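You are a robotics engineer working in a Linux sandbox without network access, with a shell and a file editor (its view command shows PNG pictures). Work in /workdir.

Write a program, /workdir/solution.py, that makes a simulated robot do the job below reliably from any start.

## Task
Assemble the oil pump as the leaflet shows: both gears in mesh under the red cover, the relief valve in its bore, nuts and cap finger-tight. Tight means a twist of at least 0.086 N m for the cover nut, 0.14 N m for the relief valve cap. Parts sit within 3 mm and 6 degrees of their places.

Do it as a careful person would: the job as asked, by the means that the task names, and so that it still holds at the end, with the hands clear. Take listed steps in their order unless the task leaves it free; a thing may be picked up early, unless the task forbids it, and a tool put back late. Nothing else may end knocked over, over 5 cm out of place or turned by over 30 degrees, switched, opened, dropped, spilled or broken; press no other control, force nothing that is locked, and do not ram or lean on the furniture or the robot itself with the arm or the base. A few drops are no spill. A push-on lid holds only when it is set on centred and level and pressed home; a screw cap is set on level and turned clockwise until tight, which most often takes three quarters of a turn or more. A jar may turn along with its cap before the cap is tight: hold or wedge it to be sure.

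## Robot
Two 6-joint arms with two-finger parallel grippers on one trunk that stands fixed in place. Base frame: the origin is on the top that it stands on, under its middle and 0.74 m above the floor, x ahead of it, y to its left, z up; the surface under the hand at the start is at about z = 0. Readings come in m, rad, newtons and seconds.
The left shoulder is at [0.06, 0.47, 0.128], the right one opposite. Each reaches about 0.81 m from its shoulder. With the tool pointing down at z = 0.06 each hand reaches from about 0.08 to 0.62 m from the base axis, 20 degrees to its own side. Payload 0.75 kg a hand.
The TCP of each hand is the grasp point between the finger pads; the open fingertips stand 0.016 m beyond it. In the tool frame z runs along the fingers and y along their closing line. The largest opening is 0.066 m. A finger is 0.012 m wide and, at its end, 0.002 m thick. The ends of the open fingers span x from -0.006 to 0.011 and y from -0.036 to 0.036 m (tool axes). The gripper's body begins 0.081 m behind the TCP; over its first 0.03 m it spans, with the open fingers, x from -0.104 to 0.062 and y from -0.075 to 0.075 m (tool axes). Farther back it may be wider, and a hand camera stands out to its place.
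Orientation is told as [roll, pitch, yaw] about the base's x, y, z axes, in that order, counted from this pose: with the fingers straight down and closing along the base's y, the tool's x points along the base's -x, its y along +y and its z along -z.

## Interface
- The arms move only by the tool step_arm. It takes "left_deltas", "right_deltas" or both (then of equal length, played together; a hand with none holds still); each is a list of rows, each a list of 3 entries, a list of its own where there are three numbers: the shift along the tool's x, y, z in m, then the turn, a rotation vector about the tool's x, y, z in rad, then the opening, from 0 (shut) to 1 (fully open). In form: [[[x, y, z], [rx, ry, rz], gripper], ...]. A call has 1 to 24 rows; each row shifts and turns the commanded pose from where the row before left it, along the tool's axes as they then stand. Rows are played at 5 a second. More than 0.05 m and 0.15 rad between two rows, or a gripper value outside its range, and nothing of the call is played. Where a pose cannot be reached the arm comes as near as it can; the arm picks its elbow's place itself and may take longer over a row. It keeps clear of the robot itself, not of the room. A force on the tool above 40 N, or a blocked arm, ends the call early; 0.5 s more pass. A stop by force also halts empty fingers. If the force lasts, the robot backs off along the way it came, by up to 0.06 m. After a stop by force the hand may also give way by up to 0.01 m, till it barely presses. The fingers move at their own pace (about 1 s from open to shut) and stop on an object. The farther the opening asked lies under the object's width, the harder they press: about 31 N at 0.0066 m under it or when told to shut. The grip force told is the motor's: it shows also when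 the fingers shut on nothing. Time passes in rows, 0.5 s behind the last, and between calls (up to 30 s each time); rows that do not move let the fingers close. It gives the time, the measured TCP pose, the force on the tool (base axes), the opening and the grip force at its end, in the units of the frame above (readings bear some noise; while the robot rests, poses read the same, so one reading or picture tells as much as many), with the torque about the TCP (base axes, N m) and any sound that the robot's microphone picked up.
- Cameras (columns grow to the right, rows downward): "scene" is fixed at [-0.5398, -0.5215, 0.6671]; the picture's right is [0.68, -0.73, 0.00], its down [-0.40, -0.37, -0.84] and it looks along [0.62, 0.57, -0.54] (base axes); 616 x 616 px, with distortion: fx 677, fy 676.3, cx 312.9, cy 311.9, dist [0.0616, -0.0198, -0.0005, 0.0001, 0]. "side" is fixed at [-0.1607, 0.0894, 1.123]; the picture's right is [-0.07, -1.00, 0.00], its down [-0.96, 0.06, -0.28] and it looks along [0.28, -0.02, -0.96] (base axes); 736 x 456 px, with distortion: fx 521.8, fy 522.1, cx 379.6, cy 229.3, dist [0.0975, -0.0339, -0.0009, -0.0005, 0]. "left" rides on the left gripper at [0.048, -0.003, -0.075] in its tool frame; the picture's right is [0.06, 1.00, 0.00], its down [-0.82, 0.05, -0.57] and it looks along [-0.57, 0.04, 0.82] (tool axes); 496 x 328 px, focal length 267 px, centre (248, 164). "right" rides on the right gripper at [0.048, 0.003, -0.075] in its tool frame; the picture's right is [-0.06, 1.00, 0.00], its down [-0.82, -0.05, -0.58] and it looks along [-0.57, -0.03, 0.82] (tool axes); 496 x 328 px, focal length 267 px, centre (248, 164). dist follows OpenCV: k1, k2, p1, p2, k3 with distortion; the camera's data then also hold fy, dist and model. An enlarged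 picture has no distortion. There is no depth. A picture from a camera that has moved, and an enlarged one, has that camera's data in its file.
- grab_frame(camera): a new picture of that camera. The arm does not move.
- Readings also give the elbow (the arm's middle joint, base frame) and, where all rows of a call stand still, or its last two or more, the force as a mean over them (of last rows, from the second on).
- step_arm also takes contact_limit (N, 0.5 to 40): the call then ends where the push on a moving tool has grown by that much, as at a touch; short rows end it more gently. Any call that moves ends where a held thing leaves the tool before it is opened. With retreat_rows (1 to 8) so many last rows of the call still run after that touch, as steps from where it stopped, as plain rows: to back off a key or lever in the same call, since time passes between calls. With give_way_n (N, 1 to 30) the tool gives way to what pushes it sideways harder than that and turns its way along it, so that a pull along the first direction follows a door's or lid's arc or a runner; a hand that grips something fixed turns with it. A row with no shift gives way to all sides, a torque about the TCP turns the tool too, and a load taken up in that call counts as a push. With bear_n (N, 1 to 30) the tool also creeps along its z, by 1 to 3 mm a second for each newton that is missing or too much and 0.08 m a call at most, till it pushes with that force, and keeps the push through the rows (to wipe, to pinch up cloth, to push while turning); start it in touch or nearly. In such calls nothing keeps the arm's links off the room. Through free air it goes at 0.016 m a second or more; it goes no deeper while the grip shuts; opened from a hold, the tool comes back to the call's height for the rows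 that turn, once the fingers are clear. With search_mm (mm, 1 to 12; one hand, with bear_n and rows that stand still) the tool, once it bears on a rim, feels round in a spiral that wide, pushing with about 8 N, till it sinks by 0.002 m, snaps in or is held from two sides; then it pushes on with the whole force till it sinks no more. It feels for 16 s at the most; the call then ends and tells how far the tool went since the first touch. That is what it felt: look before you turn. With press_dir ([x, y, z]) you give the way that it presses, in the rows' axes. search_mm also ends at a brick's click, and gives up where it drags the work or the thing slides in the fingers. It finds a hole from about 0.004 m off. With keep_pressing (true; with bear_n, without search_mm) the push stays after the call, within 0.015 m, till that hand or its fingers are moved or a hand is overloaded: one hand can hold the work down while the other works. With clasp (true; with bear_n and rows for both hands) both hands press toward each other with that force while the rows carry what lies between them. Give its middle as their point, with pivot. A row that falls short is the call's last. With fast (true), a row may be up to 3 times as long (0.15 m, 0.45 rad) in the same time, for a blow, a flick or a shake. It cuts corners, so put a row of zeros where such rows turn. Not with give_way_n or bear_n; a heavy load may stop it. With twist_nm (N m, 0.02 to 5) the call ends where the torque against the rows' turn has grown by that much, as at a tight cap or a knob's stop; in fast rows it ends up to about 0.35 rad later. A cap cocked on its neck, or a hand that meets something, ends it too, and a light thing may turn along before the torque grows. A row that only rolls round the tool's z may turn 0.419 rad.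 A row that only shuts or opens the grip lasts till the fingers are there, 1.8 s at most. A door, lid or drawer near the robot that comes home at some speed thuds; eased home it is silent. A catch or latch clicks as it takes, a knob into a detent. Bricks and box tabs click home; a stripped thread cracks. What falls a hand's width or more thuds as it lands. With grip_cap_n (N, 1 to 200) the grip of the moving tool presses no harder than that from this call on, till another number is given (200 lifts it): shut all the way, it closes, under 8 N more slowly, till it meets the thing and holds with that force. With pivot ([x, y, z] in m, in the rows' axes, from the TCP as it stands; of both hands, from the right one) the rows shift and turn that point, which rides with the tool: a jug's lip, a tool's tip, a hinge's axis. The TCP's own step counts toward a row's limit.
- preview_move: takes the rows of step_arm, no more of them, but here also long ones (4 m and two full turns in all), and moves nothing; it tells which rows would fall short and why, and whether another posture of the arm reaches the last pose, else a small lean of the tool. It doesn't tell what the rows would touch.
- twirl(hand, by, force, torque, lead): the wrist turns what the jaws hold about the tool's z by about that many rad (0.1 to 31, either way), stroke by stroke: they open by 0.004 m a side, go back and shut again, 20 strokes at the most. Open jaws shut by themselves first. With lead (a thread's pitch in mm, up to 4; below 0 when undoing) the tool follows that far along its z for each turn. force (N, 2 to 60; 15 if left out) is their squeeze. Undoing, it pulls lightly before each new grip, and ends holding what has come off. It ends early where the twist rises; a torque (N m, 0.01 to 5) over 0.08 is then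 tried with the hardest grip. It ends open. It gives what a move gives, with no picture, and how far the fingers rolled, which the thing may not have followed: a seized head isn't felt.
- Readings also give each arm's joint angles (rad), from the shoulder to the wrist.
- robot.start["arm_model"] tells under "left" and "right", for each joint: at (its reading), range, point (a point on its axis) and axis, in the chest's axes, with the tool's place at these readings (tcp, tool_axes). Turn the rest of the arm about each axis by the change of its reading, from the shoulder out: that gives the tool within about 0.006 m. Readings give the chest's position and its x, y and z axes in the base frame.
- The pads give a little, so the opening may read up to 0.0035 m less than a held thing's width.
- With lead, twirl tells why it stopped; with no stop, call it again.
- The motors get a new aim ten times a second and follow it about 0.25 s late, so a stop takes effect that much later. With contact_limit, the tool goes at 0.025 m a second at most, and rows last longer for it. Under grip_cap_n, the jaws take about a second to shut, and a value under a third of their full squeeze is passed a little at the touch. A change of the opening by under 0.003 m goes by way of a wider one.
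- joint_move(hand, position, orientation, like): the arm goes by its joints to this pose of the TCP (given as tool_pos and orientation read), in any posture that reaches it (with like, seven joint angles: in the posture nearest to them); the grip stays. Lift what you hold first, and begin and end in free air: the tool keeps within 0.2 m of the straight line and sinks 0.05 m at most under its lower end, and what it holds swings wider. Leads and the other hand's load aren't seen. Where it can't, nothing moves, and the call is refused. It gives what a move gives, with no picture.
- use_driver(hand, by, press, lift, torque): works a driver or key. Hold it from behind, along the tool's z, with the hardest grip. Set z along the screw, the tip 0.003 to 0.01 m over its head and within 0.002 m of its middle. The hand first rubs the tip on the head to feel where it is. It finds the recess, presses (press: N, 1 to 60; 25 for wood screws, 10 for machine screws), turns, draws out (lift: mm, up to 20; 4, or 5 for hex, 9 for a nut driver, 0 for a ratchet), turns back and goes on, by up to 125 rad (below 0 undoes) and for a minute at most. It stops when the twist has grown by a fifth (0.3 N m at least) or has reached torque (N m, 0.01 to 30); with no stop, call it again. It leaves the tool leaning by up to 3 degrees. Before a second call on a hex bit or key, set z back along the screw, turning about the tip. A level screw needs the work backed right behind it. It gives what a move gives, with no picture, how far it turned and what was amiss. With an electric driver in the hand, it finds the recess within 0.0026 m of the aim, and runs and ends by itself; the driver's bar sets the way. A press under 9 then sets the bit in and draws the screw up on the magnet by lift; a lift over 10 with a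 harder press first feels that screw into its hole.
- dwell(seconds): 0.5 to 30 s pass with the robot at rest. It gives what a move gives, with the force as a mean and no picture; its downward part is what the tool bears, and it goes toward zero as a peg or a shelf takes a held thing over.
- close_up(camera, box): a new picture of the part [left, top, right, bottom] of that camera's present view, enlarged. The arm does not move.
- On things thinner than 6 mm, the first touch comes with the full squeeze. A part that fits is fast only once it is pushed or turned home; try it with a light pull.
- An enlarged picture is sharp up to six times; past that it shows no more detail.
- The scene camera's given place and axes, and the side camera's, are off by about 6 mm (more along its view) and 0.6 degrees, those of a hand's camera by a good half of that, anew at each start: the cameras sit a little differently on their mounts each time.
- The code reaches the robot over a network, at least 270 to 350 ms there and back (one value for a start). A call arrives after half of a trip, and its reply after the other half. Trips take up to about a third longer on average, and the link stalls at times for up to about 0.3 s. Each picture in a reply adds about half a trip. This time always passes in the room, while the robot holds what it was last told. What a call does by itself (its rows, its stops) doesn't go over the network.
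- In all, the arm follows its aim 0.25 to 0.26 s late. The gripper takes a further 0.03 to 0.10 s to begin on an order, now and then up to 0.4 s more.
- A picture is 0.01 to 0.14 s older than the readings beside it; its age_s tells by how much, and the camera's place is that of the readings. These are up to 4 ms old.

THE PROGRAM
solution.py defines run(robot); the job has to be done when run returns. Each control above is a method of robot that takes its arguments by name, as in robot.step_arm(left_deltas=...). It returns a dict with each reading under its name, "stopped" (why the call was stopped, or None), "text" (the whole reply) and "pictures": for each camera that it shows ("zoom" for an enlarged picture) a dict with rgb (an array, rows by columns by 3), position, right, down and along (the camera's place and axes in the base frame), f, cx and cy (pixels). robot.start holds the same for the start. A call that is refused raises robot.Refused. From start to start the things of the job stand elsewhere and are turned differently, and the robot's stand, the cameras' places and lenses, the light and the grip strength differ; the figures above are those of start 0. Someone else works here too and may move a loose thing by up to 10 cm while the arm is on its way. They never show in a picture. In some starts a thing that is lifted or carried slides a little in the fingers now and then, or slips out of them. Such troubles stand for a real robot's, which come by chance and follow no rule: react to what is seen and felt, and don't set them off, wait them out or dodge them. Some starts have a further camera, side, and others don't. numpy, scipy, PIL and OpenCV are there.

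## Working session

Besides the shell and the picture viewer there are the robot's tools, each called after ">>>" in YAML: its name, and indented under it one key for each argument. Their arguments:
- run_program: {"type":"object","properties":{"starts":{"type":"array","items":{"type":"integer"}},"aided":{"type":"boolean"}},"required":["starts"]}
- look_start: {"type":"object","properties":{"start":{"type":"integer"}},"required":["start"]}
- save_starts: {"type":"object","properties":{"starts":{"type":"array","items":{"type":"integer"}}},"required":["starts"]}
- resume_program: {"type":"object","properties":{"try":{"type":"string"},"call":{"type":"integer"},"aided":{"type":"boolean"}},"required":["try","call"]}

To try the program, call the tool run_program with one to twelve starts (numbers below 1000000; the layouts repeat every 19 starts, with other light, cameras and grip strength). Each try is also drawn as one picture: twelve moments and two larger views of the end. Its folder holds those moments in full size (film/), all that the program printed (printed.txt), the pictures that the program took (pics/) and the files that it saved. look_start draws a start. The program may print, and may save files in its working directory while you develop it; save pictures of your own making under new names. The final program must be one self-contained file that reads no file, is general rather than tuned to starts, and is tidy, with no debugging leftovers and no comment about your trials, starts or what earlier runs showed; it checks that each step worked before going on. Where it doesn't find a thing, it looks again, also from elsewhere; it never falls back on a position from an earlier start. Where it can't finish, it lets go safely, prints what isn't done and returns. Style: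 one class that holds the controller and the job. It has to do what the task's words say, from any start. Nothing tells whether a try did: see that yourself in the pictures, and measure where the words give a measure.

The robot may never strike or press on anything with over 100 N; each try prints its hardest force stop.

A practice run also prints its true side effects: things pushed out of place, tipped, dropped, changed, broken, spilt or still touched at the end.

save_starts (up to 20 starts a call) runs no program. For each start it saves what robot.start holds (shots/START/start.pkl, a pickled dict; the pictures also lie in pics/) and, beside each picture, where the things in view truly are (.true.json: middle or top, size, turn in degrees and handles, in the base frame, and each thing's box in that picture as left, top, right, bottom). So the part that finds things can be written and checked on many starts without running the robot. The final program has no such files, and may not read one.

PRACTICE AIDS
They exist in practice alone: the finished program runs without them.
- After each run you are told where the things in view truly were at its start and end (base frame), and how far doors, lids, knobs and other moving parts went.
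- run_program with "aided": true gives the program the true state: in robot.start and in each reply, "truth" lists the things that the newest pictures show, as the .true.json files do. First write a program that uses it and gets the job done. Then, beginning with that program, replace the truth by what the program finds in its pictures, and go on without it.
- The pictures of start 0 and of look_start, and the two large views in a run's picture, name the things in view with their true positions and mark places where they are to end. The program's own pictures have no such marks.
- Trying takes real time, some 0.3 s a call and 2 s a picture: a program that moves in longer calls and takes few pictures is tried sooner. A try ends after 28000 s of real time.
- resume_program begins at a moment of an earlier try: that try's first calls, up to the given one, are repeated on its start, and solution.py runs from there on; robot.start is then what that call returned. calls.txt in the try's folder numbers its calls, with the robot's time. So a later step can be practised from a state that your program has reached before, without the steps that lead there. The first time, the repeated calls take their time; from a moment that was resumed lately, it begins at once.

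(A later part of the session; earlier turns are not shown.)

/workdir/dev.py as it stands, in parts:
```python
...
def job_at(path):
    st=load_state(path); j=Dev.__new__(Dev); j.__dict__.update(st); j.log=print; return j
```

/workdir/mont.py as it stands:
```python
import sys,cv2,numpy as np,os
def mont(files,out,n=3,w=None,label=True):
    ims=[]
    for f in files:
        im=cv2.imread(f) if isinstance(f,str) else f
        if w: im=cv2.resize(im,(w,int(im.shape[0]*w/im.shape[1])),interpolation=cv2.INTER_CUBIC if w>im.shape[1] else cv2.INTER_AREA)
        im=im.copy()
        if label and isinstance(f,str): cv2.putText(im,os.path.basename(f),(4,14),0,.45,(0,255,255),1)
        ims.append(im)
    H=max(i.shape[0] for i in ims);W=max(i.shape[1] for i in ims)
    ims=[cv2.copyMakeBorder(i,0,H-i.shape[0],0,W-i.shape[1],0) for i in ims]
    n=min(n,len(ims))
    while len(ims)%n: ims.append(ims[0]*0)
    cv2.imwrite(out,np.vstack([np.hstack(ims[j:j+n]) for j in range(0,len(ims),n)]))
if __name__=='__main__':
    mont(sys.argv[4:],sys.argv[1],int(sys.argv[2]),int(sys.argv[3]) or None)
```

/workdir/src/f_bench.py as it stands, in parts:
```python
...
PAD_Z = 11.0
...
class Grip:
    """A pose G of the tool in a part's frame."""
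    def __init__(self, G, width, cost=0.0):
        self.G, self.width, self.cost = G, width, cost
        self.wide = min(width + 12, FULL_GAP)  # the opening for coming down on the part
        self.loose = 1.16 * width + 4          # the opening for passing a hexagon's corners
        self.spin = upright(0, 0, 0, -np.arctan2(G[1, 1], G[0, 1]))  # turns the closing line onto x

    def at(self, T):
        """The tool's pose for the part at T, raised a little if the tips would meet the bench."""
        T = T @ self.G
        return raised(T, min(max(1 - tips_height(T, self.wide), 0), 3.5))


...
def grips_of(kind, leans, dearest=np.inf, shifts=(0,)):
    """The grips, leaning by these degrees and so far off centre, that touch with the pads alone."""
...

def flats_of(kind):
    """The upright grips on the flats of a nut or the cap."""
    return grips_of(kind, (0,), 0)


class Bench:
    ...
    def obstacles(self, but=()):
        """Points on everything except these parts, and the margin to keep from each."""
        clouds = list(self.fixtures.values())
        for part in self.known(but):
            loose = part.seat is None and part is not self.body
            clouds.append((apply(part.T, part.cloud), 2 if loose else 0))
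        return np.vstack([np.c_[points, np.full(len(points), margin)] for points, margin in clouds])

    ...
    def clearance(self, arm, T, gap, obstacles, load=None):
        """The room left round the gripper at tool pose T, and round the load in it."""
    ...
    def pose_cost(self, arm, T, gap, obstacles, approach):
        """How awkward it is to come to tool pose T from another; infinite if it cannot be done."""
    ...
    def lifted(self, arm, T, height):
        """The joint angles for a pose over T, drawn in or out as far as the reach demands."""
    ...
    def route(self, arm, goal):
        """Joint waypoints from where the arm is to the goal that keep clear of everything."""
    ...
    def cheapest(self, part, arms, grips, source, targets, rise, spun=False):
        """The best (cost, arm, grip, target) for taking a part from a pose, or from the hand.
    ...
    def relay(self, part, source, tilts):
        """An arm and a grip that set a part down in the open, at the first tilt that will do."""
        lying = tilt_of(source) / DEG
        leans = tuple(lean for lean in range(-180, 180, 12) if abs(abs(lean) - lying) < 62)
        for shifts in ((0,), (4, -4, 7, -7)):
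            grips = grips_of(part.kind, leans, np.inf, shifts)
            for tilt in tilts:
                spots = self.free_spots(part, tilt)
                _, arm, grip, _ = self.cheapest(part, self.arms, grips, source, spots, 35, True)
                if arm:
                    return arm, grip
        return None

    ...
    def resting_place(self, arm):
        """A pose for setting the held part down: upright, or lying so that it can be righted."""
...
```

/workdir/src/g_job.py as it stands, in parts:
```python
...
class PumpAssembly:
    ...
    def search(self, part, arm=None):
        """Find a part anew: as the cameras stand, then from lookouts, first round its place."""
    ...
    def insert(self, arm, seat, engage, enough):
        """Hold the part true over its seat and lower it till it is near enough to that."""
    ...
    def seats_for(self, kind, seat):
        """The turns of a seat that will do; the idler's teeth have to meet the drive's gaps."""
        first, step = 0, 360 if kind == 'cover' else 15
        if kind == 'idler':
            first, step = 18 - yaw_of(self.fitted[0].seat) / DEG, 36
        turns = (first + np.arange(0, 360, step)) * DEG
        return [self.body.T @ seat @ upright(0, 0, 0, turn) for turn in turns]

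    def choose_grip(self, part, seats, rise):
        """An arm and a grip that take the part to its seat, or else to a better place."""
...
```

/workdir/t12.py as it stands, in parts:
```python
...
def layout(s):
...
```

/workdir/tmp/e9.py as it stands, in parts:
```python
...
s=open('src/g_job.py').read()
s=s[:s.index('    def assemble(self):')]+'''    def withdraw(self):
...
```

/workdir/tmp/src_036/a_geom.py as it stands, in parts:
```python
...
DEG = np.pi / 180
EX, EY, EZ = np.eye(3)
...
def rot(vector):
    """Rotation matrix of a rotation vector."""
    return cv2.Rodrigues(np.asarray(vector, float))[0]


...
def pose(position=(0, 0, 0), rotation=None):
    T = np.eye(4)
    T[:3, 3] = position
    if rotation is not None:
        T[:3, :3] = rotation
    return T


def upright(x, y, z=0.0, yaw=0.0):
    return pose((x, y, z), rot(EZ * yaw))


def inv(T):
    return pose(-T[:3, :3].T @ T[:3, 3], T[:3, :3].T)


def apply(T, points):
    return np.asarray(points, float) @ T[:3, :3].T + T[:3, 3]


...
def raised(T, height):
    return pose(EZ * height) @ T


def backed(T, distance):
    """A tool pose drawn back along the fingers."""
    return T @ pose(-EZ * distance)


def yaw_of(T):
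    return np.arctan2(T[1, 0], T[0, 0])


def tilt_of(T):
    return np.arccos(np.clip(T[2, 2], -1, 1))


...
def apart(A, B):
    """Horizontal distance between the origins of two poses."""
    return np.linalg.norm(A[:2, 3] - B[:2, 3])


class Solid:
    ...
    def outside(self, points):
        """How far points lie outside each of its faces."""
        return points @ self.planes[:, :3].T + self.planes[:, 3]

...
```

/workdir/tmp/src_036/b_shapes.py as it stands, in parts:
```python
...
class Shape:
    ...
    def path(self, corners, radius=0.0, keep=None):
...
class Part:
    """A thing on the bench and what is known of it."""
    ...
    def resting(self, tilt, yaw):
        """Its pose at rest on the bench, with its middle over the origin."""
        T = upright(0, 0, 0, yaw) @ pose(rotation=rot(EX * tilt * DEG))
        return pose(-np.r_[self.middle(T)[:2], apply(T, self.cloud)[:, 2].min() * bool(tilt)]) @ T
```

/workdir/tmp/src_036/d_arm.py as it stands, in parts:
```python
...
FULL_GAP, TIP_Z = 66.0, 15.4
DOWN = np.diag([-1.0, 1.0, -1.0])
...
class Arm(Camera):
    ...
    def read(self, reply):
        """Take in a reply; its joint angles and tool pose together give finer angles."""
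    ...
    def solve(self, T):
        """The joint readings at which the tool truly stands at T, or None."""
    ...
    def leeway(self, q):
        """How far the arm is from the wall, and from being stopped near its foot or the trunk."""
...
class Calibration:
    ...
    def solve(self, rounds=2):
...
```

```bash
cd /workdir && cat dev.py | head -40; grep -n "PALM\|FINGER\|TIP_Z\|def solids" -A0 src/*.py | head -30; n=$(grep -n "^FINGER" src/*.py | head -1); echo $n; sed -n 1,200p src/e_*.py | head -220
```

```text
import glob,pickle,os,sys,json,time
src=''.join(open(f).read() for f in sorted(glob.glob('/workdir/src/[a-y]_*.py')))
open('/workdir/tmp/lib_all.py','w').write(src)
exec(compile(src,'/workdir/tmp/lib_all.py','exec'))
from mont import mont
np.set_printoptions(precision=2,suppress=True,linewidth=170)
NAMES={'oil pump body':'body','drive gear':'drive','idler gear':'idler','pump cover':'cover','cover nut':'nut','relief plunger':'plunger','relief spring':'spring','relief valve cap':'cap'}
def true_pose(t):
    k=NAMES[t['name']]; c=np.array(t['centre'])*1000
    T=upright(c[0],c[1],t['foot_top_z'][0]*1000,t['yaw']*DEG)
    if k=='body': T=T@pose((0,-11.5,0))
    return T
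def draw(view,items,crop=None,out=500,gain=1.0):
    im=np.clip(view.rgb[:,:,::-1]*gain,0,255).astype('u1')
    px=[view.outline(s,T)[2] for s,T in items]
    l,t,r,b=0,0,im.shape[1],im.shape[0]
    if crop and len(px[0]):
        l,t=np.maximum(px[0].min(0)-crop,0).astype(int); r,b=np.minimum(px[0].max(0)+crop,view.size).astype(int)
    k=out/max(r-l,b-t)
    im=cv2.resize(im[t:b,l:r],None,fx=k,fy=k,interpolation=cv2.INTER_CUBIC)
    for p,c in zip(px,[(0,255,0),(255,0,255),(0,255,255),(255,255,0),(0,128,255)]*9):
        for u,v in (p+0.5-(l,t))*k-0.5: cv2.circle(im,(int(round(u*16)),int(round(v*16))),10,c,-1,cv2.LINE_AA,4)
    return im
def last(start=None):
    return sorted(glob.glob('/workdir/runs/*'+(f'_start{start}' if start is not None else '')))[-1]
def undist(p):
    if 'dist' not in p: return p
    K=np.array([[p['f'],0,p['cx']-.5],[0,p['fy'],p['cy']-.5],[0,0,1]]); K2=K.copy(); K2[1,1]=p['f']
    q=dict(p); q['rgb']=cv2.undistort(p['rgb'],K,p['dist'],None,K2); return q
def load_state(path):
    import gzip,types
    exec(open('/workdir/dbg.py').read(),globals())
    m=types.ModuleType('x'); m.__dict__.update(globals()); sys.modules['<run_path>']=sys.modules['solution']=m
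    return pickle.load(gzip.open(path))
def pic(d,n):
    k=[int(l.split()[0]) for l in open(d+'/calls.txt') if 'close_up' in l].index(n); n=sorted(int(os.path.basename(f).split('_')[0]) for f in glob.glob(d+'/pics/*_zoom.png'))[k]
    p=json.load(open(f'{d}/pics/{n:03d}_zoom.json')); p['rgb']=cv2.imread(f'{d}/pics/{n:03d}_zoom.png')[:,:,::-1]; return p
def job_at(path):
    st=load_state(path); j=Dev.__new__(Dev); j.__dict__.update(st); j.log=print; return j
src/d_arm.py:3:FULL_GAP, TIP_Z = 66.0, 15.4
--
src/d_arm.py:5:FINGER = [Solid(corners_of(((-2.2, 9.2), (-0.2, 2.2), (16,)), ((-16.5, 18), (3, 17), (-24,)),
--
src/d_arm.py:8:PALM = [Solid(corners_of(box)) for box in (
--
src/d_arm.py:11:PALM_RIM = corners_of(((-104, 62), (-26, 26), (-75,)), ((0,), (-75, 75), (-81,)))
--
src/d_arm.py:26:        for edge in (((8.6, 0, TIP_Z), (-1.44, 0, TIP_Z)), ((-1.44, 0, TIP_Z), (-15.3, 3.6, -24)),
src/d_arm.py:27:                     ((8.6, 1.2, TIP_Z), (17.3, 16, -24)), ((1.7, 2.0, -1.6), (10.3, 5.8, -43.9))):
--
src/d_arm.py:217:    def solids(self, T, gap):
--
src/d_arm.py:219:        fingers = [(solid, T @ side) for solid in FINGER for side in finger_poses(gap)]
src/d_arm.py:220:        return fingers + [(solid, T) for solid in PALM]
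--
src/f_bench.py:37:    return T[2] @ (3.5, 0, TIP_Z, 1) - 5 * abs(T[2, 0]) - (gap / 2 + 2) * abs(T[2, 1])
--
src/f_bench.py:64:            inside = (FINGER[0].outside(apply(inv(G @ side), cloud)).max(1).min() < 0
--
src/f_bench.py:128:        room = min(apply(T, PALM_RIM)[:, 2].min() - 6, 5 * tips_height(T, gap), 40)
--
src/f_bench.py:193:            lowest = T[2, 3] - TIP_Z
--
src/g_job.py:302:            deep = TIP_Z - apply(arm.hold, part.cloud)[:, 2].min()
--
src/g_job.py:473:        clear = TIP_Z - apply(inv(grip.G), part.cloud)[:, 2].min()
src/d_arm.py:5:FINGER = [Solid(corners_of(((-2.2, 9.2), (-0.2, 2.2), (16,)), ((-16.5, 18), (3, 17), (-24,)),
# ------------------------------------------------------------- finding things

def sheet(x, up):
    """A point of the leaflet's face, by its x and its share of the way up."""
    return np.array([x, -96 + 139 * up, 265 * up])


def leaflet_shape():
    s = Shape('white', 1, 2 * np.pi, 4)
    for up in (0, 0.32, 0.61, 1):
        s.line(sheet(-210, up), sheet(210, up))
    for x, top in ((-210, 1), (0, 0.9), (210, 1)):
        s.line(sheet(x, 0), sheet(x, top))
    return s


LEAFLET = leaflet_shape()
LEAFLET_POINTS = np.array([point for x in np.linspace(-210, 210, 29) for up in np.linspace(0, 1, 21)
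                           for point in (sheet(x, up), (x, 192 * up - 96, 0))])
WHOLE_VIEW = None
BENCH_CELLS = np.mgrid[-60:450:10, -540:541:10, 0:1].reshape(3, -1).T.astype(float)


def cells_near(T, distance):
    return np.linalg.norm(BENCH_CELLS[:, :2] - T[:2, 3], axis=1) < distance


def colour_masks(view):
    """Sort the pixels by how they differ from the green bench around them."""
    r, g, b = cv2.split(np.log(cv2.GaussianBlur(view.rgb.astype(np.float32), (0, 0), 1.0) + 6))
    tones = np.dstack([r - g, b - g, g])
    u, v = view.project(BENCH_CELLS[view.open_to(BENCH_CELLS)]).astype(int).T
    samples = tones[v, u] if len(u) > 20 else tones[::8, ::8].reshape(-1, 3)
    tones -= np.median(samples[samples[:, 0] <= np.percentile(samples[:, 0], 40)], axis=0)
    green = np.float32((tones[..., 0] < 0.15) & (tones[..., 1] < 0.2))
    green = cv2.erode(green, None, iterations=2)[..., None]
    window = (int(60 * view.scale(view.on_plane(view.size / 2, 0))) + 9,) * 2
    tones -= cv2.blur(tones * green, window) / (cv2.blur(green, window)[..., None] + 0.01)
    red, blue, light = cv2.split(tones)
    masks = {'red': (red > 0.65) & (red + 1.2 * blue > 0.4),
             'brass': (red > 0.3) & (blue < -0.15) & (red + 1.2 * blue <= 0.4),
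             'blue': blue > 0.25,
             'white': (red > 0.15) & (light > 0.15) & (red < 0.65),
             'thing': (red + 0.1 * np.abs(light) > 0.13) | (blue > 0.2)}
    masks['grey'] = masks['thing'] & ~(masks['red'] | masks['brass'] | masks['blue'])
    return masks


def find_leaflet(view):
    """Match the leaflet, by its white rim and its three red drawings."""
    masks = colour_masks(view)
    white, red = (cv2.blur(masks[name].astype(np.float32), (5, 5)) for name in ('white', 'red'))
    probes = [(red, x, up, 4) for x, up in ((150, 0.78), (-100, 0.19), (100, 0.13))]
    for rim, weight in ((-10, 1), (14, -1)):
        probes += [(white, x, up, weight)
                   for x in (-180, -30, 30, 180) for up in (-rim / 300, 1 + rim / 300)]
        probes += [(white, x, up, weight)
                   for x in (210 + rim, -210 - rim) for up in (0.1, 0.28, 0.45, 0.75)]
    cells = np.mgrid[-800:900:8, -900:900:8].transpose(1, 2, 0).astype(float)
    maps, points, tries = [], [], []
    for mask, x, up, weight in probes:
        points.append(sheet(x, up))
        pixels = view.project(np.insert(cells, 2, points[-1][2], 2))
        maps.append(weight * cv2.remap(mask, np.float32(pixels), None, cv2.INTER_LINEAR))
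    for yaw in np.arange(0, 360, 3) * DEG:
        offsets = (apply(upright(0, 0, 0, yaw), points) / 8).round().astype(int)
        total = sum(m[35 + i:i - 35, 35 + j:j - 35] for m, (i, j, _) in zip(maps, offsets))
        i, j = np.unravel_index(total.argmax(), total.shape)
        tries.append((total.max(), upright(*cells[i + 35, j + 35], 0, yaw)))
    score, T = max(tries, key=lambda t: t[0])
    match = refine(LEAFLET, T, [view], [20, 20, 8, 0.01, 0.01, 0.1], (16, 10, 6, 4))
    match.score = score  #DBG
    return match if score > 10 else Match(T)


def blots(view, mask):
    """The patches of a mask that nothing known explains: their middles and sizes in pixels."""
    mask = cv2.morphologyEx(np.uint8(mask), cv2.MORPH_OPEN, np.ones((3, 3), np.uint8))
    pixels = np.argwhere(mask[::2, ::2])[:, ::-1] * 2
    points = view.on_plane(pixels, -0.5)
    keep = ((points > BENCH_CELLS.min(0) - 20) & (points < BENCH_CELLS.max(0) + 20)).all(1)
    keep[keep] = view.open_to(points[keep])
    left = np.zeros_like(mask[::2, ::2])
    left[tuple(pixels[keep].T[::-1] // 2)] = 1
    left = cv2.erode(left, np.ones((2, 2), np.uint8))
    _, _, stats, middles = cv2.connectedComponentsWithStats(left)
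    found = []
    for (*_, width, height, count), pixel in zip(stats[1:], 2 * middles[1:] - 1):
        area = 4 * (count + width + height)
        if area > 40 * view.scale(view.on_plane(pixel, 10)) ** 2 and count > 0.22 * width * height:
            found.append((pixel, area))
    return sorted(found, key=lambda blot: -blot[1])


def overlap(view, masks, shape, T):
    """How well a shape at T covers pixels of its colour, with none round it, and how many."""
    corners = view.project(apply(T, shape.edges[::5, :3]))
    step = int(np.ptp(corners, axis=0).max() / 40) + 1
    left, top = np.maximum(corners.min(0) - 7 * step, 0).astype(int)
    right, bottom = np.minimum(corners.max(0) + 7 * step, view.size).astype(int)
    if right <= left or bottom <= top:
        return 0.0, 0.0
    v, u = np.mgrid[top:bottom:step, left:right:step]
    eye = view.T[:3, 3]
    distance = np.linalg.norm(apply(T, EZ * shape.height / 2) - eye)
    points = eye + view.rays(np.c_[u.ravel(), v.ravel()]) * distance
    seen = view.open_to(points).reshape(u.shape)
    inside = shape.hides(apply(inv(T), 2 * points - eye), apply(inv(T), eye)).reshape(u.shape)
    away = cv2.distanceTransform(np.uint8(~inside), cv2.DIST_L2, 3)
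    rim = seen & (away > 1.5) & (away < 6)
    filled = (masks['thing'][v, u] * 1.0 + masks[shape.colour][v, u]) / 2
    if (seen & inside).sum() <= 0.6 * inside.sum() or not rim.any():
        return 0.0, 0.0
    covered = filled[seen & inside]
    return covered.mean() - filled[rim].mean(), covered.sum() * step ** 2


def tell_gear(view, kind, T):
    """A matched gear's kind and pose, put right where the drive's hexagon clearly tells."""
    drive, tries = SHAPES['drive'], []
    ends = [end for end in (T, T @ pose(EZ * (TEETH_Z0 + TEETH_Z1), DOWN)) if end[2, 2] > -0.5]
    for end, tooth in itertools.product(ends, range(5)):
        guess = end @ upright(0, 0, 0, tooth * np.pi / 5)
        which, _, pixels, normals = view.outline(drive, guess)
        stub, share = drive.edges[which, 2] > 52, 0.5
        if stub.sum() > 100:
            reach = max(0.45 * view.scale(T[:3, 3]), 1.2)
            offsets, strengths = view.edges_near(pixels[stub], normals[stub], reach + 1)
            share = ((np.abs(offsets) < reach) & (strengths > 0.15)).any(1).mean()
        tries.append((share, guess))
    share, guess = max(tries, key=lambda t: t[0])
    return ('drive', guess) if share > 0.62 else (kind if share > 0.38 else 'idler', T)


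def recognise(view, ray, parts, propped):
    """The kind of part that best explains the thing along a ray, and its match; else None.

    A part that may be propped up by another is tried at all tilts.
    """
    masks, pixel = colour_masks(view), view.project(view.T[:3, 3] + 100 * ray)
    best = -np.inf, None, None
    postures = [(part, tilt) for part in parts
                for tilt in (range(0, 181, 20) if propped else RESTS.get(part.kind, [0]))]
    for part, tilt in postures:
        shape, tries = part.shape, []
        period = 2 * np.pi if tilt % 180 else shape.period
        for yaw in np.arange(0, period + 0.01, min(4 / shape.reach, 0.17)):
            T = part.resting(tilt, yaw)
            height = part.middle(T)[2]
            guess = upright(*view.on_plane(pixel, height)[:2]) @ T
            score, shift = view.slide(shape, guess, 6 + shape.reach / 2, 0.4 + shape.reach / 60)
            tries.append((score, upright(*view.on_plane(pixel + shift, height)[:2]) @ T))
        for score, T in sorted(tries, key=lambda t: -t[0])[:2]:
            if score < 0.2:
                break
            match = right_way_round(view, shape, locate(view, shape, T, 3, 1.3 if tilt else 0))
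            if match.share > 0.57 and abs(tilt_of(match.T) - tilt * DEG) < 0.25:
                fill, area = overlap(view, masks, shape, match.T)
                merit = 2 * score + match.share + fill
                rank = merit + np.log(match.share * match.count * (area + 1) ** 2) - tilt / 600
                match.parts = score, match.share, fill, merit  #DBG
                if merit > 1.8 and rank > best[0]:
                    best = rank, part.kind, match
    _, kind, match = best
    if kind in GEARS:
        parts = match.parts  #DBG
        kind, T = tell_gear(view, kind, match.T)
        match = refine(SHAPES[kind], T, [view], [10, 10, 10, 0.1, 0.1, 0.1], (0.6, 0.4, 0.3))
        match.parts = parts  #DBG
    return kind, match


def open_beyond(view, arm):
    """Whether the bright room, and no dim wall, shows beyond the bench's end beside an arm."""
    def brightness(near, far, rank):
        points = np.array([arm.base + x * EX + y * arm.outward
                           for x in range(120, 200, 5) for y in range(near, far, 5)])
        u, v = view.project(points[view.open_to(points)]).astype(int).T
        return np.log(np.percentile(np.r_[view.rgb[v, u, 0], 0], rank) + 6.0)

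    view.contrast = brightness(200, 330, 90) - brightness(-30, 60, 60)  #DBG
    return brightness(200, 330, 90) - brightness(-30, 60, 60) > 0.5
```

```bash
cd /workdir && ls runs/038_start142 | tail -32 | head -40; ls runs/038_start142/pics | tail -5; grep -l "cheapest\|righting" t*.py
```

```text
v130_look_body.jpg
v131_onbody_spring.jpg
v132_look_cap.jpg
v133_look_cap.jpg
v134_held_cap.jpg
v135_held_cap.jpg
v136_found_cap.jpg
v137_found_cap.jpg
v138_found_cap.jpg
v139_found_cap.jpg
v140_found_cap.jpg
v141_found_cap.jpg
v142_found_cap.jpg
v143_found_cap.jpg
v144_found_cap.jpg
v145_found_cap.jpg
v146_found_cap.jpg
v147_found_cap.jpg
v148_found_cap.jpg
v149_found_cap.jpg
v150_found_cap.jpg
v151_found_cap.jpg
v152_found_cap.jpg
v153_found_cap.jpg
v154_look_body.jpg
v155_onbody_nut.jpg
v156_onbody_nut.jpg
v157_look_body.jpg
v158_onbody_nut.jpg
v159_onbody_nut.jpg
wall_left.pkl
wall_right.pkl
753_right.png
757_right.json
757_right.png
761_right.json
761_right.png
t12.py
t27.py
t28.py
t29.py
t29b.py
```

```bash
cd /workdir && sed -n 1,22p src/d_arm.py; grep -n "def leeway" -A22 src/d_arm.py; grep -n "^RESTS" -A4 src/*.py; grep -n "^class Part" -A45 src/*.py | cut -d- -f3-; cat t29b.py
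```

```text
# ------------------------------------------------------- models of the robot

FULL_GAP, TIP_Z = 66.0, 15.4
DOWN = np.diag([-1.0, 1.0, -1.0])
FINGER = [Solid(corners_of(((-2.2, 9.2), (-0.2, 2.2), (16,)), ((-16.5, 18), (3, 17), (-24,)),
                           ((-35, 26), (7, 36), (-81,)))),
          Solid(corners_of(((0, 29.5), (7, 42), (-81, -51))))]
PALM = [Solid(corners_of(box)) for box in (
    ((-35, 38), (-75, 75), (-135, -81)), ((-104, -30), (-26, 26), (-150, -81)),
    ((35, 62), (-22, 22), (-115, -68)), ((-40, 40), (-40, 40), (-230, -135)))]
PALM_RIM = corners_of(((-104, 62), (-26, 26), (-75,)), ((0,), (-75, 75), (-81,)))

# The hand as balls (x, y, z, radius), as the robot sees it when it keeps clear of itself.
HAND_BALLS = np.array([(x, side * y, z, radius) for side in (1, -1) for x, y, z, radius in (
    (2, 33.5, 0, 8), (1, 40, -42, 21), (0, 48, -86, 26), (-93, 7, -123, 17), (60, 6, -100, 1))])


def finger_poses(gap):
    return [pose(EY * side * gap / 2, np.diag([1, side, 1])) for side in (1, -1)]


def fingers_shape(gap):
179:    def leeway(self, q):
180-        """How far the arm is from the wall, and from being stopped near its foot or the trunk."""
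181-        T, points, axes = self.chain(q)
182-        balls = apply(T, HAND_BALLS[:, :3])
183-        rooms = [np.linalg.norm(np.cross(balls - (21, 0, 60), (-0.373, 0, 0.928)), axis=1) - 25]
184-        for middle, radius, top, rim in ((self.base, 95, 75, 24), (0 * EZ, 30, 42, 28)):
185-            out = np.linalg.norm((balls - middle)[:, :2], axis=1)
186-            beyond = np.c_[out - radius, balls[:, 2] - top]
187-            rooms.append(np.linalg.norm(np.maximum(beyond, 0), axis=1) - rim)
188-        radii = HAND_BALLS[:, 3] + 14 * (1 - T[2, 2] ** 2)
189-        if not self.walled:
190-            return np.min(rooms - radii)
191-        rooms.append(95 - (balls - self.base) @ self.outward)
192-        elbow = points[2] + self.errors[6:8] @ np.cross(axes[:2], points[2] - points[:2])
193-        return min(np.min(rooms - radii), 50 - (elbow - self.base) @ self.outward)
194-
195-    def lead(self, q):
196-        """How far the command has to lie beyond q for the joints to come to rest there."""
197-        torque = self.gravity(q)
198-        friction = self.FRICTION + self.LOAD_FRICTION * np.abs(torque)
199-        trim = np.where(self.way > 0, self.trim[1], self.trim[-1])
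200-        return self.way * friction - self.DROOP * torque + trim
201-
src/b_shapes.py:258:RESTS = {'drive': (0, 44, 90, 112), 'idler': (0, 44, 90), 'plunger': (0, 90), 'spring': (0, 90),
src/b_shapes.py-259-         'nut': (0, 105, 180), 'cap': (0, 90, 180)}
src/b_shapes.py-260-
src/b_shapes.py-261-
src/b_shapes.py-262-class Part:
src/b_shapes.py:262:class Part:
    """A thing on the bench and what is known of it."""

    def __init__(self, kind):
        self.kind, self.shape = kind, copy.copy(SHAPES[kind])
        points = self.shape.edges[:, :3]
        if 'rack' in kind:
            points = np.vstack([points * (1, share, 1) for share in (1, 0.6, 0.2)])
        self.cloud = points[np.unique((points / 3).round(), axis=0, return_index=True)[1]]
        self.box = np.c_[points.min(0), points.max(0)]
        self.solid = Solid(corners_of(self.box))
        self.T = None         # its pose, while that is known
        self.landmark = None  # its index in the calibration, while it stands on the bench
        self.source = None    # the pose from which it was last picked up
        self.seat = None      # its pose in the body's frame, once it is in

    def middle(self, T):
        return apply(T, self.box.mean(1))

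    def resting(self, tilt, yaw):
        """Its pose at rest on the bench, with its middle over the origin."""
        T = upright(0, 0, 0, yaw) @ pose(rotation=rot(EX * tilt * DEG))
        return pose(-np.r_[self.middle(T)[:2], apply(T, self.cloud)[:, 2].min() * bool(tilt)]) @ T


# planner test for fallen parts, with routes
import sys; sys.path.insert(0,'/workdir')
from t12 import *
K_=[('spring',90),('plunger',90),('nut',105),('cap',90),('cover',0),('idler',90),('idler',44),('drive',90),('drive',112),('idler',90),('drive',90),('drive',44)]
def case(seed):
    rng=np.random.default_rng(seed)
    s=int(rng.integers(19)); j=layout(s); kind,tilt=K_[seed%len(K_)]
    for a in j.arms: a.q=a.solve(pose(a.base+(270,0,170),DOWN))
    for part,seat,engage in j.steps:
        if part.kind==kind: break
        part.seat=seat; part.T=j.body.T@seat; j.fitted.append(part)
    ob=j.bench.obstacles([part]); tree=cKDTree(ob[ob[:,2]<60,:2]); c=part.T[:2,3]
    while True:
        T=upright(*(c+rot(EZ*rng.uniform(0,7))[:2,0]*rng.uniform(40,110)))@part.resting(tilt,rng.uniform(0,7))
        if tree.query(apply(T,part.cloud)[:,:2])[0].min()>8 and apart(T,j.body.T)>65 and -30<T[0,3]<420 and np.hypot(*T[:2,3])>50 and min(np.linalg.norm(T[:2,3]-a.base[:2]) for a in j.arms)>100 and j.bench.screens[-1][0].outside(T[:3,3]+5*EZ).max()>0: break
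    part.T=T; return j,part,seat,engage,'%d: %d %s %d %s: '%(seed,s,kind,tilt,part.middle(T)[:2].round())
import inspect,textwrap
exec(textwrap.dedent(inspect.getsource(Bench.route)).replace('if not wanted:','if False:'),Bench.route.__globals__); Bench.route=Bench.route.__globals__['route']
def trial(seed):
    j,part,seat,engage,o=case(seed); kind=part.kind; t0=time.time(); B=j.bench
    def go(a,T,h):
        q=B.lifted(a,T,h)
        if q is None or B.route(a,q) is None: return False
        a.q=q; return True
    try:
        for k in range(9):
            seats=j.seats_for(kind,seat); a,g=j.choose_grip(part,seats,engage+27); T=g.at(part.T)
            o+=a.name[0].upper()+'/%d'%round(180-tilt_of(g.G)/DEG); a.opening=a.gap=66
            clear = TIP_Z - apply(inv(g.G), part.cloud)[:, 2].min()
            if not go(a,backed(T,clear+35),10): o+=' noway '; B.letdowns+=[(a,T)]*2; continue
            a.held=part; a.hold=inv(T)@part.T; a.width=a.gap=g.width; a.opening=0; part.source=part.T
            q=a.solve(raised(backed(T,15),10))
            if q is None: o+=' NOLIFT'; break
            a.q=q
            X=B.cheapest(part,[a],[Grip(inv(a.hold),a.width)],None,seats if g.G[2,2]<-.9 else [],engage+20)[3]
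            if X is not None: o+=' in' if go(a,X@inv(a.hold),engage+27) else ' NOWAYIN'; break
            T=B.resting_place(a)
            if not go(a,T@inv(a.hold),15): o+=' NOWAYOUT'; break
            a.held=None
            t=round(tilt_of(T)/DEG); o+='>%d '%t
            part.T=upright(*T[:2,3],0,yaw_of(T)) if t<42 else T
            for b in j.arms: b.q=b.solve(pose(b.base+(270,0,170),DOWN))
        else: o+=' LOOP'
    except Setback as e: o+=' FAIL'
    print(o,'%.0fs'%(time.time()-t0),flush=True)
if __name__=='__main__':
    for seed in eval(sys.argv[1]): trial(seed)
```

View /workdir/runs/038_start142/v136_found_cap.jpg

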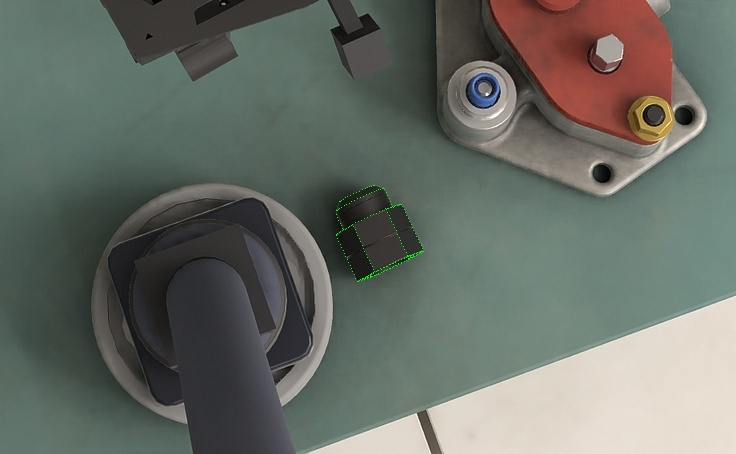

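```bash
cd /workdir && python3 - <<'E'
p='src/f_bench.py'; s=open(p).read()
def sub(a,b):
    global s
    assert s.count(a)==1,a; s=s.replace(a,b)
sub("""        self.spin = upright(0, 0, 0, -np.arctan2(G[1, 1], G[0, 1]))  # turns the closing line onto x
""","""        x, y = G[:2, int(abs(G[2, 1]) < 0.7)]            # a line of the pads across the part's axis
        self.spin = upright(0, 0, 0, -np.arctan2(y, x))  # turns that line onto x
""")
sub('''def flats_of(kind):''','''def ends_of(part):
    """The grips on a lying part's two ends, for when no finger fits in beside it."""
    low, high = part.box[2]
    middle = pose(EZ * (low + high) / 2, rot(EX * np.pi / 2))
    return [Grip(middle @ pose(rotation=rot(EY * turn * DEG)) @ upright(x, 0, -PAD_Z - 2, flip),
                 high - low) for turn in range(0, 360, 6) for x in (0, -3, -6) for flip in (0, np.pi)
            if high - low < FULL_GAP - 8]


def flats_of(kind):''')
sub("""        for shifts in ((0,), (4, -4, 7, -7)):
            grips = grips_of(part.kind, leans, np.inf, shifts)
""","""        for shifts in ((0,), (4, -4, 7, -7), None):
            grips = grips_of(part.kind, leans, np.inf, shifts) if shifts else ends_of(part)
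""")
open('tmp/f_try.py','w').write(s)
E
cat > t53.py <<'E'
from dev import *
j=job_at('runs/038_start142/state_584.pkl.gz'); B=j.bench; part=j.steps[-1][0]
print(part.box, part.middle(part.T))
for k in ('spring','plunger','idler','nut','cap'):
    p=Part(k); lo,hi=p.box[2]; print(k,lo,hi,[np.linalg.norm(p.cloud[abs(p.cloud[:,2]-z)<.6,:2],axis=1).round(1)[[0,-1]] for z in (lo,hi)],[np.unique(np.linalg.norm(p.shape.edges[abs(p.shape.edges[:,2]-z)<.3,:2],axis=1).round()) for z in (lo,hi)])
low,high=part.box[2]; middle = pose(EZ * (low + high) / 2, rot(EX * np.pi / 2)); ob=B.obstacles([part]); arm=j.arms[1]
for turn in range(0,360,6):
  for flip in (0,np.pi):
    for up in (0,5):
        g=Grip(middle@pose(rotation=rot(EY*turn*DEG))@upright(0,0,0,flip)@pose((-3,0,-PAD_Z-up)),high-low); T=g.at(part.T)
        if T[2,2]>-.8 or T[1,2]<-.05: continue
        q=arm.solve(T)
        print(turn,round(flip),up,'lean %.0f'%(np.arcsin(T[1,2])/DEG),'x',T[:3,0],'room %.1f %.1f'%(B.clearance(arm,T,g.wide,ob),B.clearance(arm,backed(T,35),g.wide,ob)),q is not None and round(arm.leeway(q),1),q is not None and q[5].round(2),B.pose_cost(arm,T,g.wide,ob,backed(T,35)))
E
python3 t53.py
```

```text
[[-15.59  15.59]
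 [-13.5   13.5 ]
 [  0.    34.  ]] [  8.27 -75.54  13.61]
spring 0.8 27.2 [array([5.2, 5.2]), array([5.2, 5.2])] [array([5.]), array([5.])]Traceback (most recent call last):
  File "/workdir/t53.py", line 5, in <module>
    p=Part(k); lo,hi=p.box[2]; print(k,lo,hi,[np.linalg.norm(p.cloud[abs(p.cloud[:,2]-z)<.6,:2],axis=1).round(1)[[0,-1]] for z in (lo,hi)],[np.unique(np.linalg.norm(p.shape.edges[abs(p.shape.edges[:,2]-z)<.3,:2],axis=1).round()) for z in (lo,hi)])
                                              ~~~~~~~~~~~~~~~~~~~~~~~~~~~~~~~~~~~~~~~~~~~~~~~~~~~~~~~~~~~~~~~~~~^^^^^^^^
IndexError: index 0 is out of bounds for axis 0 with size 0
```

```bash
cd /workdir && sed -i '4,5d' t53.py && python3 t53.py; grep -n "def cap_shape" -A16 src/b_shapes.py; grep -n "def spring_shape" -A16 src/b_shapes.py;  grep -n "def plunger_shape" -A12 src/b_shapes.py; grep -n "def gear_shape" -A25 src/b_shapes.py
```

```text
[[-15.59  15.59]
 [-13.5   13.5 ]
 [  0.    34.  ]] [  8.27 -75.54  13.61]
0 0 0 lean 0 x [-0.09  1.    0.01] room -10.3 -7.4 False False inf
0 0 5 lean 0 x [-0.09  1.    0.01] room -10.3 -6.9 False False inf
0 3 0 lean 0 x [ 0.09 -1.   -0.01] room -31.5 -22.8 -19.8 0.03 inf
0 3 5 lean 0 x [ 0.09 -1.   -0.01] room -27.5 -21.0 -18.9 0.03 inf
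6 0 0 lean 6 x [-0.09  0.99  0.11] room -1.3 2.6 False False inf
6 0 5 lean 6 x [-0.09  0.99  0.11] room -1.3 2.6 False False inf
6 3 0 lean 6 x [ 0.09 -0.99 -0.11] room -24.9 -18.4 -25.1 0.04 inf
6 3 5 lean 6 x [ 0.09 -0.99 -0.11] room -23.5 -18.4 -23.5 0.04 inf
12 0 0 lean 12 x [-0.09  0.97  0.21] room -0.1 13.9 False False inf
12 0 5 lean 12 x [-0.09  0.97  0.21] room 4.9 13.9 False False inf
12 3 0 lean 12 x [ 0.09 -0.97 -0.21] room -21.6 -14.5 -19.0 0.05 inf
12 3 5 lean 12 x [ 0.09 -0.97 -0.21] room -21.6 -14.5 -16.9 0.05 inf
18 0 0 lean 18 x [-0.08  0.95  0.31] room -9.4 13.9 False False inf
18 0 5 lean 18 x [-0.08  0.95  0.31] room -5.5 15.5 False False inf
18 3 0 lean 18 x [ 0.08 -0.95 -0.31] room -14.5 -5.8 -6.7 0.07 inf
18 3 5 lean 18 x [ 0.08 -0.95 -0.31] room -14.5 -5.8 -4.3 0.07 inf
24 0 0 lean 24 x [-0.08  0.91  0.41] room -16.2 5.1 False False inf
24 0 5 lean 24 x [-0.08  0.91  0.41] room -12.1 6.6 False False inf
24 3 0 lean 24 x [ 0.08 -0.91 -0.41] room -6.4 5.5 7.5 0.1 inf
24 3 5 lean 24 x [ 0.08 -0.91 -0.41] room -6.4 5.5 10.2 0.1 inf
30 0 0 lean 30 x [-0.08  0.86  0.5 ] room -21.9 -3.6 False False inf
30 0 5 lean 30 x [-0.08  0.86  0.5 ] room -18.8 -2.3 False False inf
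30 3 0 lean 30 x [ 0.08 -0.86 -0.5 ] room -7.0 2.1 False False inf
30 3 5 lean 30 x [ 0.08 -0.86 -0.5 ] room -4.3 3.5 False False inf
36 0 0 lean 36 x [-0.07  0.8   0.59] room -25.5 -7.7 False False inf
36 0 5 lean 36 x [-0.07  0.8   0.59] room -23.7 -7.7 False False inf
36 3 0 lean 36 x [ 0.07 -0.8  -0.59] room -13.2 -6.4 False False inf
36 3 5 lean 36 x [ 0.07 -0.8  -0.59] room -11.1 -4.9 False False inf
227:def cap_shape():
228-    s = Shape('grey', 16, np.pi / 3, 0.7)
229-    s.fill(hexagon(27), 0, 22)
230-    s.loop(hexagon(27), 0)
231-    s.loop(ring(11.3), 0)
232-    s.loop(hexagon(27), 22)
233-    s.uprights(hexagon(27), 0, 22)
234-    s.rod(11.7, 22, 31)
235-    for radius, z in ((11.7, 31), (8.5, 34)):
236-        s.fill(ring(radius), 0, z)
237-        s.loop(ring(radius), z)
238-    return s
239-
240-
241-def rack_shape(length, width, height, hole_x):
242-    s = Shape('brass', length / 2 + 3, np.pi, 1.5)
243-    outline = ring(1, corners=8)[1::2] * (length, width) / np.sqrt(2)
215:def spring_shape():
216-    s = Shape('blue', 6.5, 0, 0.4)
217-    s.fill(ring(5.6), 0.8, 27.2)
218-    s.bore(ring(4.8), 0)
219-    s.height = 28
220-    for side in (0.8, -0.8):
221-        s.loop(ring(5.2), 27.2, side)
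222-    s.loop(ring(5.2), 0.8, 0.8)
223-    s.rod(5.9, 1, 27)
224-    return s
225-
226-
227-def cap_shape():
228-    s = Shape('grey', 16, np.pi / 3, 0.7)
229-    s.fill(hexagon(27), 0, 22)
230-    s.loop(hexagon(27), 0)
231-    s.loop(ring(11.3), 0)
205:def plunger_shape():
206-    s = Shape('grey', 7.5, 0, 0.5)
207-    for radius, z in ((6.95, 1.3), (6.95, 13.3), (3.38, 14), (3.38, 34.7), (2.33, 36)):
208-        s.fill(ring(radius), 1, z)
209-        s.loop(ring(radius), z)
210-    s.rod(6.95, 1, 13.3)
211-    s.rod(3.38, 14, 35)
212-    return s
213-
214-
215-def spring_shape():
216-    s = Shape('blue', 6.5, 0, 0.4)
217-    s.fill(ring(5.6), 0.8, 27.2)
147:def gear_shape(drive):
148-    s = Shape('grey', 21, np.pi if drive else np.pi / 5, 1.0)
149-    tooth = np.array([[13.1, -1.8], [16.5, -2.3], [18.5, -1.8], [20.6, -0.6]])
150-    tooth = np.vstack([tooth, tooth[::-1] * (1, -1)])
151-    teeth = np.stack([tooth @ rot(EZ * k * np.pi / 5)[:2, :2].T for k in range(10)])
152-    s.fill(teeth.reshape(-1, 2), TEETH_Z0, TEETH_Z1)
153-    for z in (TEETH_Z0, TEETH_Z1):
154-        s.loop(teeth.reshape(-1, 2), z)
155-    for x, y in ring(20, corners=10):
156-        s.rod(0.5, TEETH_Z0, TEETH_Z1, x, y)
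157-    s.spacing = 0.5
158-    s.fill(ring(6.5), 1, 49)
159-    s.rod(6.5, 1, TEETH_Z0)
160-    s.rod(6.5, TEETH_Z1, 49)
161-    for z in (1, TEETH_Z1, 49):
162-        s.loop(ring(6.5), z)
163-    if drive:
164-        s.fill(hexagon(11), 0, 70)
165-        s.loop(hexagon(10.9), 69.5)
166-        s.uprights(hexagon(11), 51, 69)
167-    else:
168-        s.fill(ring(5.5), 0, 50)
169-        s.loop(ring(5.5), 50)
170-    return s
171-
172-
```

```bash
cd /workdir && cat > tmp/slips.py <<'E'
import glob,re
for d in sorted(glob.glob('runs/0[23]*')):
    try: L=open(d+'/log.txt').read().split('\n')
    except: continue
    for i,l in enumerate(L):
        if ('left the tool' in l or 'has left the fingers' in l) and 'SETBACK' in l:
            k=next((x.split()[2] for x in L[i::-1] if ' PLAN ' in x),'?')
            src=next((re.search(r'\[.*\]',x)[0] for x in L[i::-1] if ' TRUE '+k in x),'?')
            nx=next((x.split('TRUE')[1] for x in L[i:i+60] if ' TRUE '+k in x),'?')
            print(d[5:],k,src,'->',nx,'|',open(d+'/printed.txt').read().strip()[:40].replace('\n',' '))
E
python3 tmp/slips.py; echo; grep -c INDUCED runs/*/log.txt | grep -v ":0" | cut -c6-8 | uniq -c; grep "FAILED" runs/03*/log.txt | cut -c1-140; grep -h INDUCED runs/03[0-9]*/log.txt | wc -l
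```

```text
024_start1 cap [ 109. -117.    0.] ->  cap [ 113. -145.   -7.] 19.0 90 | Setback('no hand can turn the cap')
024_start3 idler [233. 400.  23.] ->  idler [263. 427.  -6.] 145.0 90 | finished
026_start16 idler [ 220. -378.   24.] ->  idler [ 236. -298.    0.] 180.0 90 | finished
026_start17 idler [157. 283.   0.] ->  idler [156. 285.   0.] 40.0 0 | Setback('no hand can take the spring')
026_start17 cover [ 80. 137.  23.] ->  cover [82. 89.  0.] -130.0 0 | Setback('no hand can take the spring')
027_start19 idler [ 23. 212. -10.] ->  idler [ 71. 292. -16.] -26.0 134 | finished
027_start24 drive [164. 221.   1.] ->  drive [282. 134.  -6.] -19.0 90 | finished
027_start24 drive [281. 145.  11.] ->  drive [324. 160.  -6.] 167.0 90 | finished
027_start26 drive [ 183. -131.   21.] ->  drive [166.  11.  -6.] -19.0 90 | finished
027_start30 plunger [158. 114.  -3.] ->  plunger [142. 110.  -3.] -75.0 90 | finished
028_start24 cover [100. 257.   0.] ->  cover [ 97. 258.   0.] 73.0 0 | finished
028_start29 drive [ 85. 332.   5.] ->  drive [ 47. 132.   0.] 81.0 90 | finished
028_start39 idler [268. 271. -16.] ->  idler [272. 305. -11.] 148.0 134 | finished
028_start46 idler [150.   2.  12.] -> ? | finished
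028_start47 cover [146. 259.   0.] ->  cover [144. 261.   0.] 90.0 0 | finished
029_start58 drive [86. 99. 21.] ->  drive [180. 147.   0.] 117.0 90 | The oil pump is assembled.
029_start60 idler [121.  -1.  22.] ->  idler [ 103. -125.  -12.] -8.0 76 | Not done: cap; the cap did not go in.
030_start17 idler [156. 284.  23.] ->  idler [ 96. 319. -16.] -176.0 134 | The oil pump is assembled.
030_start60 cover [128. 204.  23.] ->  cover [118. 174.   0.] 146.0 0 | The oil pump is assembled.
030_start66 cover [139. 334.   0.] ->  cover [139. 332.   0.] 97.0 0 | The oil pump is assembled.
031_start73 drive [ 241. -295.   25.] ->  drive [ 289. -266.   -8.] -147.0 90 | The oil pump is assembled.
033_start77 nut [  -5. -264.   81.] ->  nut [  -6. -266.   69.] 36.0 0 | Not done: nut, nut, plunger, spring, cap
033_start80 drive [154. 110.  20.] ->  drive [196.  74.  -8.] 28.0 90 | The oil pump is assembled.
033_start80 drive [ 82. -38.  22.] ->  drive [ 84. -45.   0.] -101.0 0 | The oil pump is assembled.
035_start103 cap [114. 121.   0.] ->  cap [111. 121.   0.] -137.0 0 | The oil pump is assembled.
035_start110 cap [ 129. -298.   23.] ->  cap [ 246. -168.   -7.] -53.0 90 | The oil pump is assembled.
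035_start129 cover [ 16. 296.  24.] ->  cover [ 19. 282.   0.] 113.0 0 | The oil pump is assembled.
037_start111 cover [ 216. -200.    0.] ->  cover [ 217. -203.    0.] 12.0 0 | The oil pump is assembled.
038_start111 cover [ 216. -201.   24.] ->  cover [ 215. -193.    0.] 19.0 0 | The oil pump is assembled.
038_start130 idler [ 215. -320.    8.] ->  idler [ 101. -238.   -8.] 112.0 90 | The oil pump is assembled.
038_start142 cap [158. -50.  23.] ->  cap [  8. -75.   0.] -85.0 90 | Not done: cap; no hand can take the cap.

     11 027
     12 028
0
```

```bash
cd /workdir && cat t12.py | head -30; nproc; cat > t54.py <<'E'
# planner test for parts that have rolled till they stop or meet something
import sys; sys.path.insert(0,'/workdir')
from t12 import *
K_=[('spring',90),('plunger',90),('cap',90),('idler',90),('drive',90),('cap',90)]
def case(seed):
    rng=np.random.default_rng(seed)
    s=int(rng.integers(19)); j=layout(s); kind,tilt=K_[seed%len(K_)]
    for a in j.arms: a.q=a.solve(pose(a.base+(270,0,170),DOWN))
    for part,seat,engage in j.steps:
        if part.kind==kind: break
        part.seat=seat; part.T=j.body.T@seat; j.fitted.append(part)
    ob=j.bench.obstacles([part]); tree=cKDTree(ob[ob[:,2]<40,:2]); c=part.T[:2,3]
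    free=lambda T:tree.query(apply(T,part.cloud)[:,:2])[0].min()>2 and apart(T,j.body.T)>45 and -30<T[0,3]<420 and np.hypot(*T[:2,3])>50 and min(np.linalg.norm(T[:2,3]-a.base[:2]) for a in j.arms)>100 and j.bench.screens[-1][0].outside(T[:3,3]+5*EZ).max()>0
    while True:
        d=j.body.T[:2,3]-c; a=np.arctan2(d[1],d[0])+rng.normal(0,.9); yaw=rng.uniform(0,7)
        T=upright(*(c+rot(EZ*a)[:2,0]*rng.uniform(20,120)))@part.resting(tilt,yaw)
        if free(T): break
    for _ in range(int(rng.uniform(0,40))):
        N=upright(*rot(EZ*yaw)[:2,0]*2)@T
        if not free(N): break
        T=N
    part.T=T; return j,part,seat,engage,'%d: %d %s %s gap %.0f: '%(seed,s,kind,part.middle(T)[:2].round(),tree.query(apply(T,part.cloud)[:,:2])[0].min())
def trial(seed):
    j,part,seat,engage,o=case(seed); kind=part.kind; t0=time.time(); B=j.bench
    def go(a,T,h):
        q=B.lifted(a,T,h)
        if q is None or B.route(a,q) is None: return False
        a.q=q; return True
    try:
        for k in range(9):
            seats=j.seats_for(kind,seat); a,g=j.choose_grip(part,seats,engage+27); T=g.at(part.T)
            o+=a.name[0].upper()+('/END' if abs(g.G[2,1])>.7 else '/%d'%round(180-tilt_of(g.G)/DEG)); a.opening=a.gap=66
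            clear = TIP_Z - apply(inv(g.G), part.cloud)[:, 2].min()
            if not go(a,backed(T,clear+35),10): o+=' noway '; B.letdowns+=[(a,T)]*2; continue
            a.held=part; a.hold=inv(T)@part.T; a.width=a.gap=g.width; a.opening=0; part.source=part.T
            q=a.solve(raised(backed(T,15),10))
            if q is None: o+=' NOLIFT'; break
            a.q=q
            X=B.cheapest(part,[a],[Grip(inv(a.hold),a.width)],None,seats if g.G[2,2]<-.9 else [],engage+20)[3]
            if X is not None: o+=' in' if go(a,X@inv(a.hold),engage+27) else ' NOWAYIN'; break
            T=B.resting_place(a)
            if not go(a,T@inv(a.hold),15): o+=' NOWAYOUT'; break
            a.held=None
            t=round(tilt_of(T)/DEG); o+='>%d '%t
            part.T=upright(*T[:2,3],0,yaw_of(T)) if t<42 else T
            for b in j.arms: b.q=b.solve(pose(b.base+(270,0,170),DOWN))
        else: o+=' LOOP'
    except Setback as e: o+=' FAIL'
    print(o,'%.0fs'%(time.time()-t0),flush=True)
if __name__=='__main__':
    for seed in eval(sys.argv[1]): trial(seed)
E
N=$(nproc); for i in $(seq 0 $((N-1))); do OMP_NUM_THREADS=1 timeout 540 python3 t54.py "range($i,240,$N)" > tmp/r54_$i.txt 2>&1 & done; wait; cat tmp/r54_*.txt | wc -l; cat tmp/r54_*.txt | grep -v " in "
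```

```text
from dev import *
exec(open('dbg.py').read()); os.chdir('tmp/w0')
class R: pass
def layout(s):
    r=R(); r.start=pickle.load(open(f'/workdir/shots/{s}/start.pkl','rb')); j=Dev(r); d={}
    for c in('side','scene'):
        for t in json.load(open(f'/workdir/shots/{s}/pics/000_{c}.true.json'))['things']:
            if t['name'] in NAMES: d[(t['name'],tuple(t['centre']))]=t
    for t in d.values():
        p=next(p for p in j.bench.parts if p.T is None and p.kind==NAMES[t['name']]); p.T=true_pose(t)
        if t['tilt']: p.T=upright(*p.T[:2,3])@p.resting({46:44}.get(t['tilt'],t['tilt']),{8:2.6,10:-1.6,15:-1.5,17:1.5}[s])
    p=undist(r.start['pictures']['side']); j.bench.set_fixture('leaflet',apply(find_leaflet(View(p,camera_pose(p))).T,LEAFLET_POINTS),15); j.search=lambda *a:None
    j.arms[0 if s in (8,16) else 1].walled=False
    return j
if __name__=='__main__':
  for s in list(range(19))[int(sys.argv[1])::2]:
    j=layout(s); out=[]; t0=time.time()
    for kind,seat,engage in STEPS:
        part=next(p for p in j.bench.parts if p.kind==kind and p not in j.fitted); o=kind[:3]+':'
        try:
          for n in range(4):
            seats=j.seats_for(kind,seat); a,g=j.choose_grip(part,seats,engage+27); gs=[Grip(g.G,g.width)]
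            c0=j.bench.pose_cost(a,part.T@g.G,g.wide,j.bench.obstacles([part]),backed(part.T@g.G,35))
            c,_,_,T=j.bench.cheapest(part,[a],gs,None,seats if g.G[2,2]<-.9 else [],engage+20)
            o+=a.name[0].upper()+('/%d'%round(180-tilt_of(g.G)/DEG) if g.G[2,2]>-.999 else '')
            if T is not None: o+='(%d,%d)'%(c0,c); break
            a.held=part; a.hold=inv(g.at(part.T))@part.T; a.width=g.width
            T=j.bench.resting_place(a); a.held=None; tilt=tilt_of(T)/DEG
            part.T=T; o+='>%d,%d,%d>'%(*T[:2,3],tilt)
          part.T=T; part.seat=inv(j.body.T)@T; j.fitted.append(part)
2
240
72: 18 spring [ 18. -85.] gap 33:  FAIL 5s
80: 17 cap [ 246. -215.] gap 6:  FAIL 9s
210: 5 spring [109. -85.] gap 2:  FAIL 5s
49: 0 plunger [56. 32.] gap 4:  FAIL 5s
107: 2 cap [323. -83.] gap 2:  FAIL 10s
111: 9 idler [49. 55.] gap 3:  FAIL 3s
143: 17 cap [  78. -344.] gap 6:  FAIL 6s
213: 3 idler [154. 382.] gap 7:  FAIL 2s
239: 15 cap [ 134. -372.] gap 6:  FAIL 5s
```

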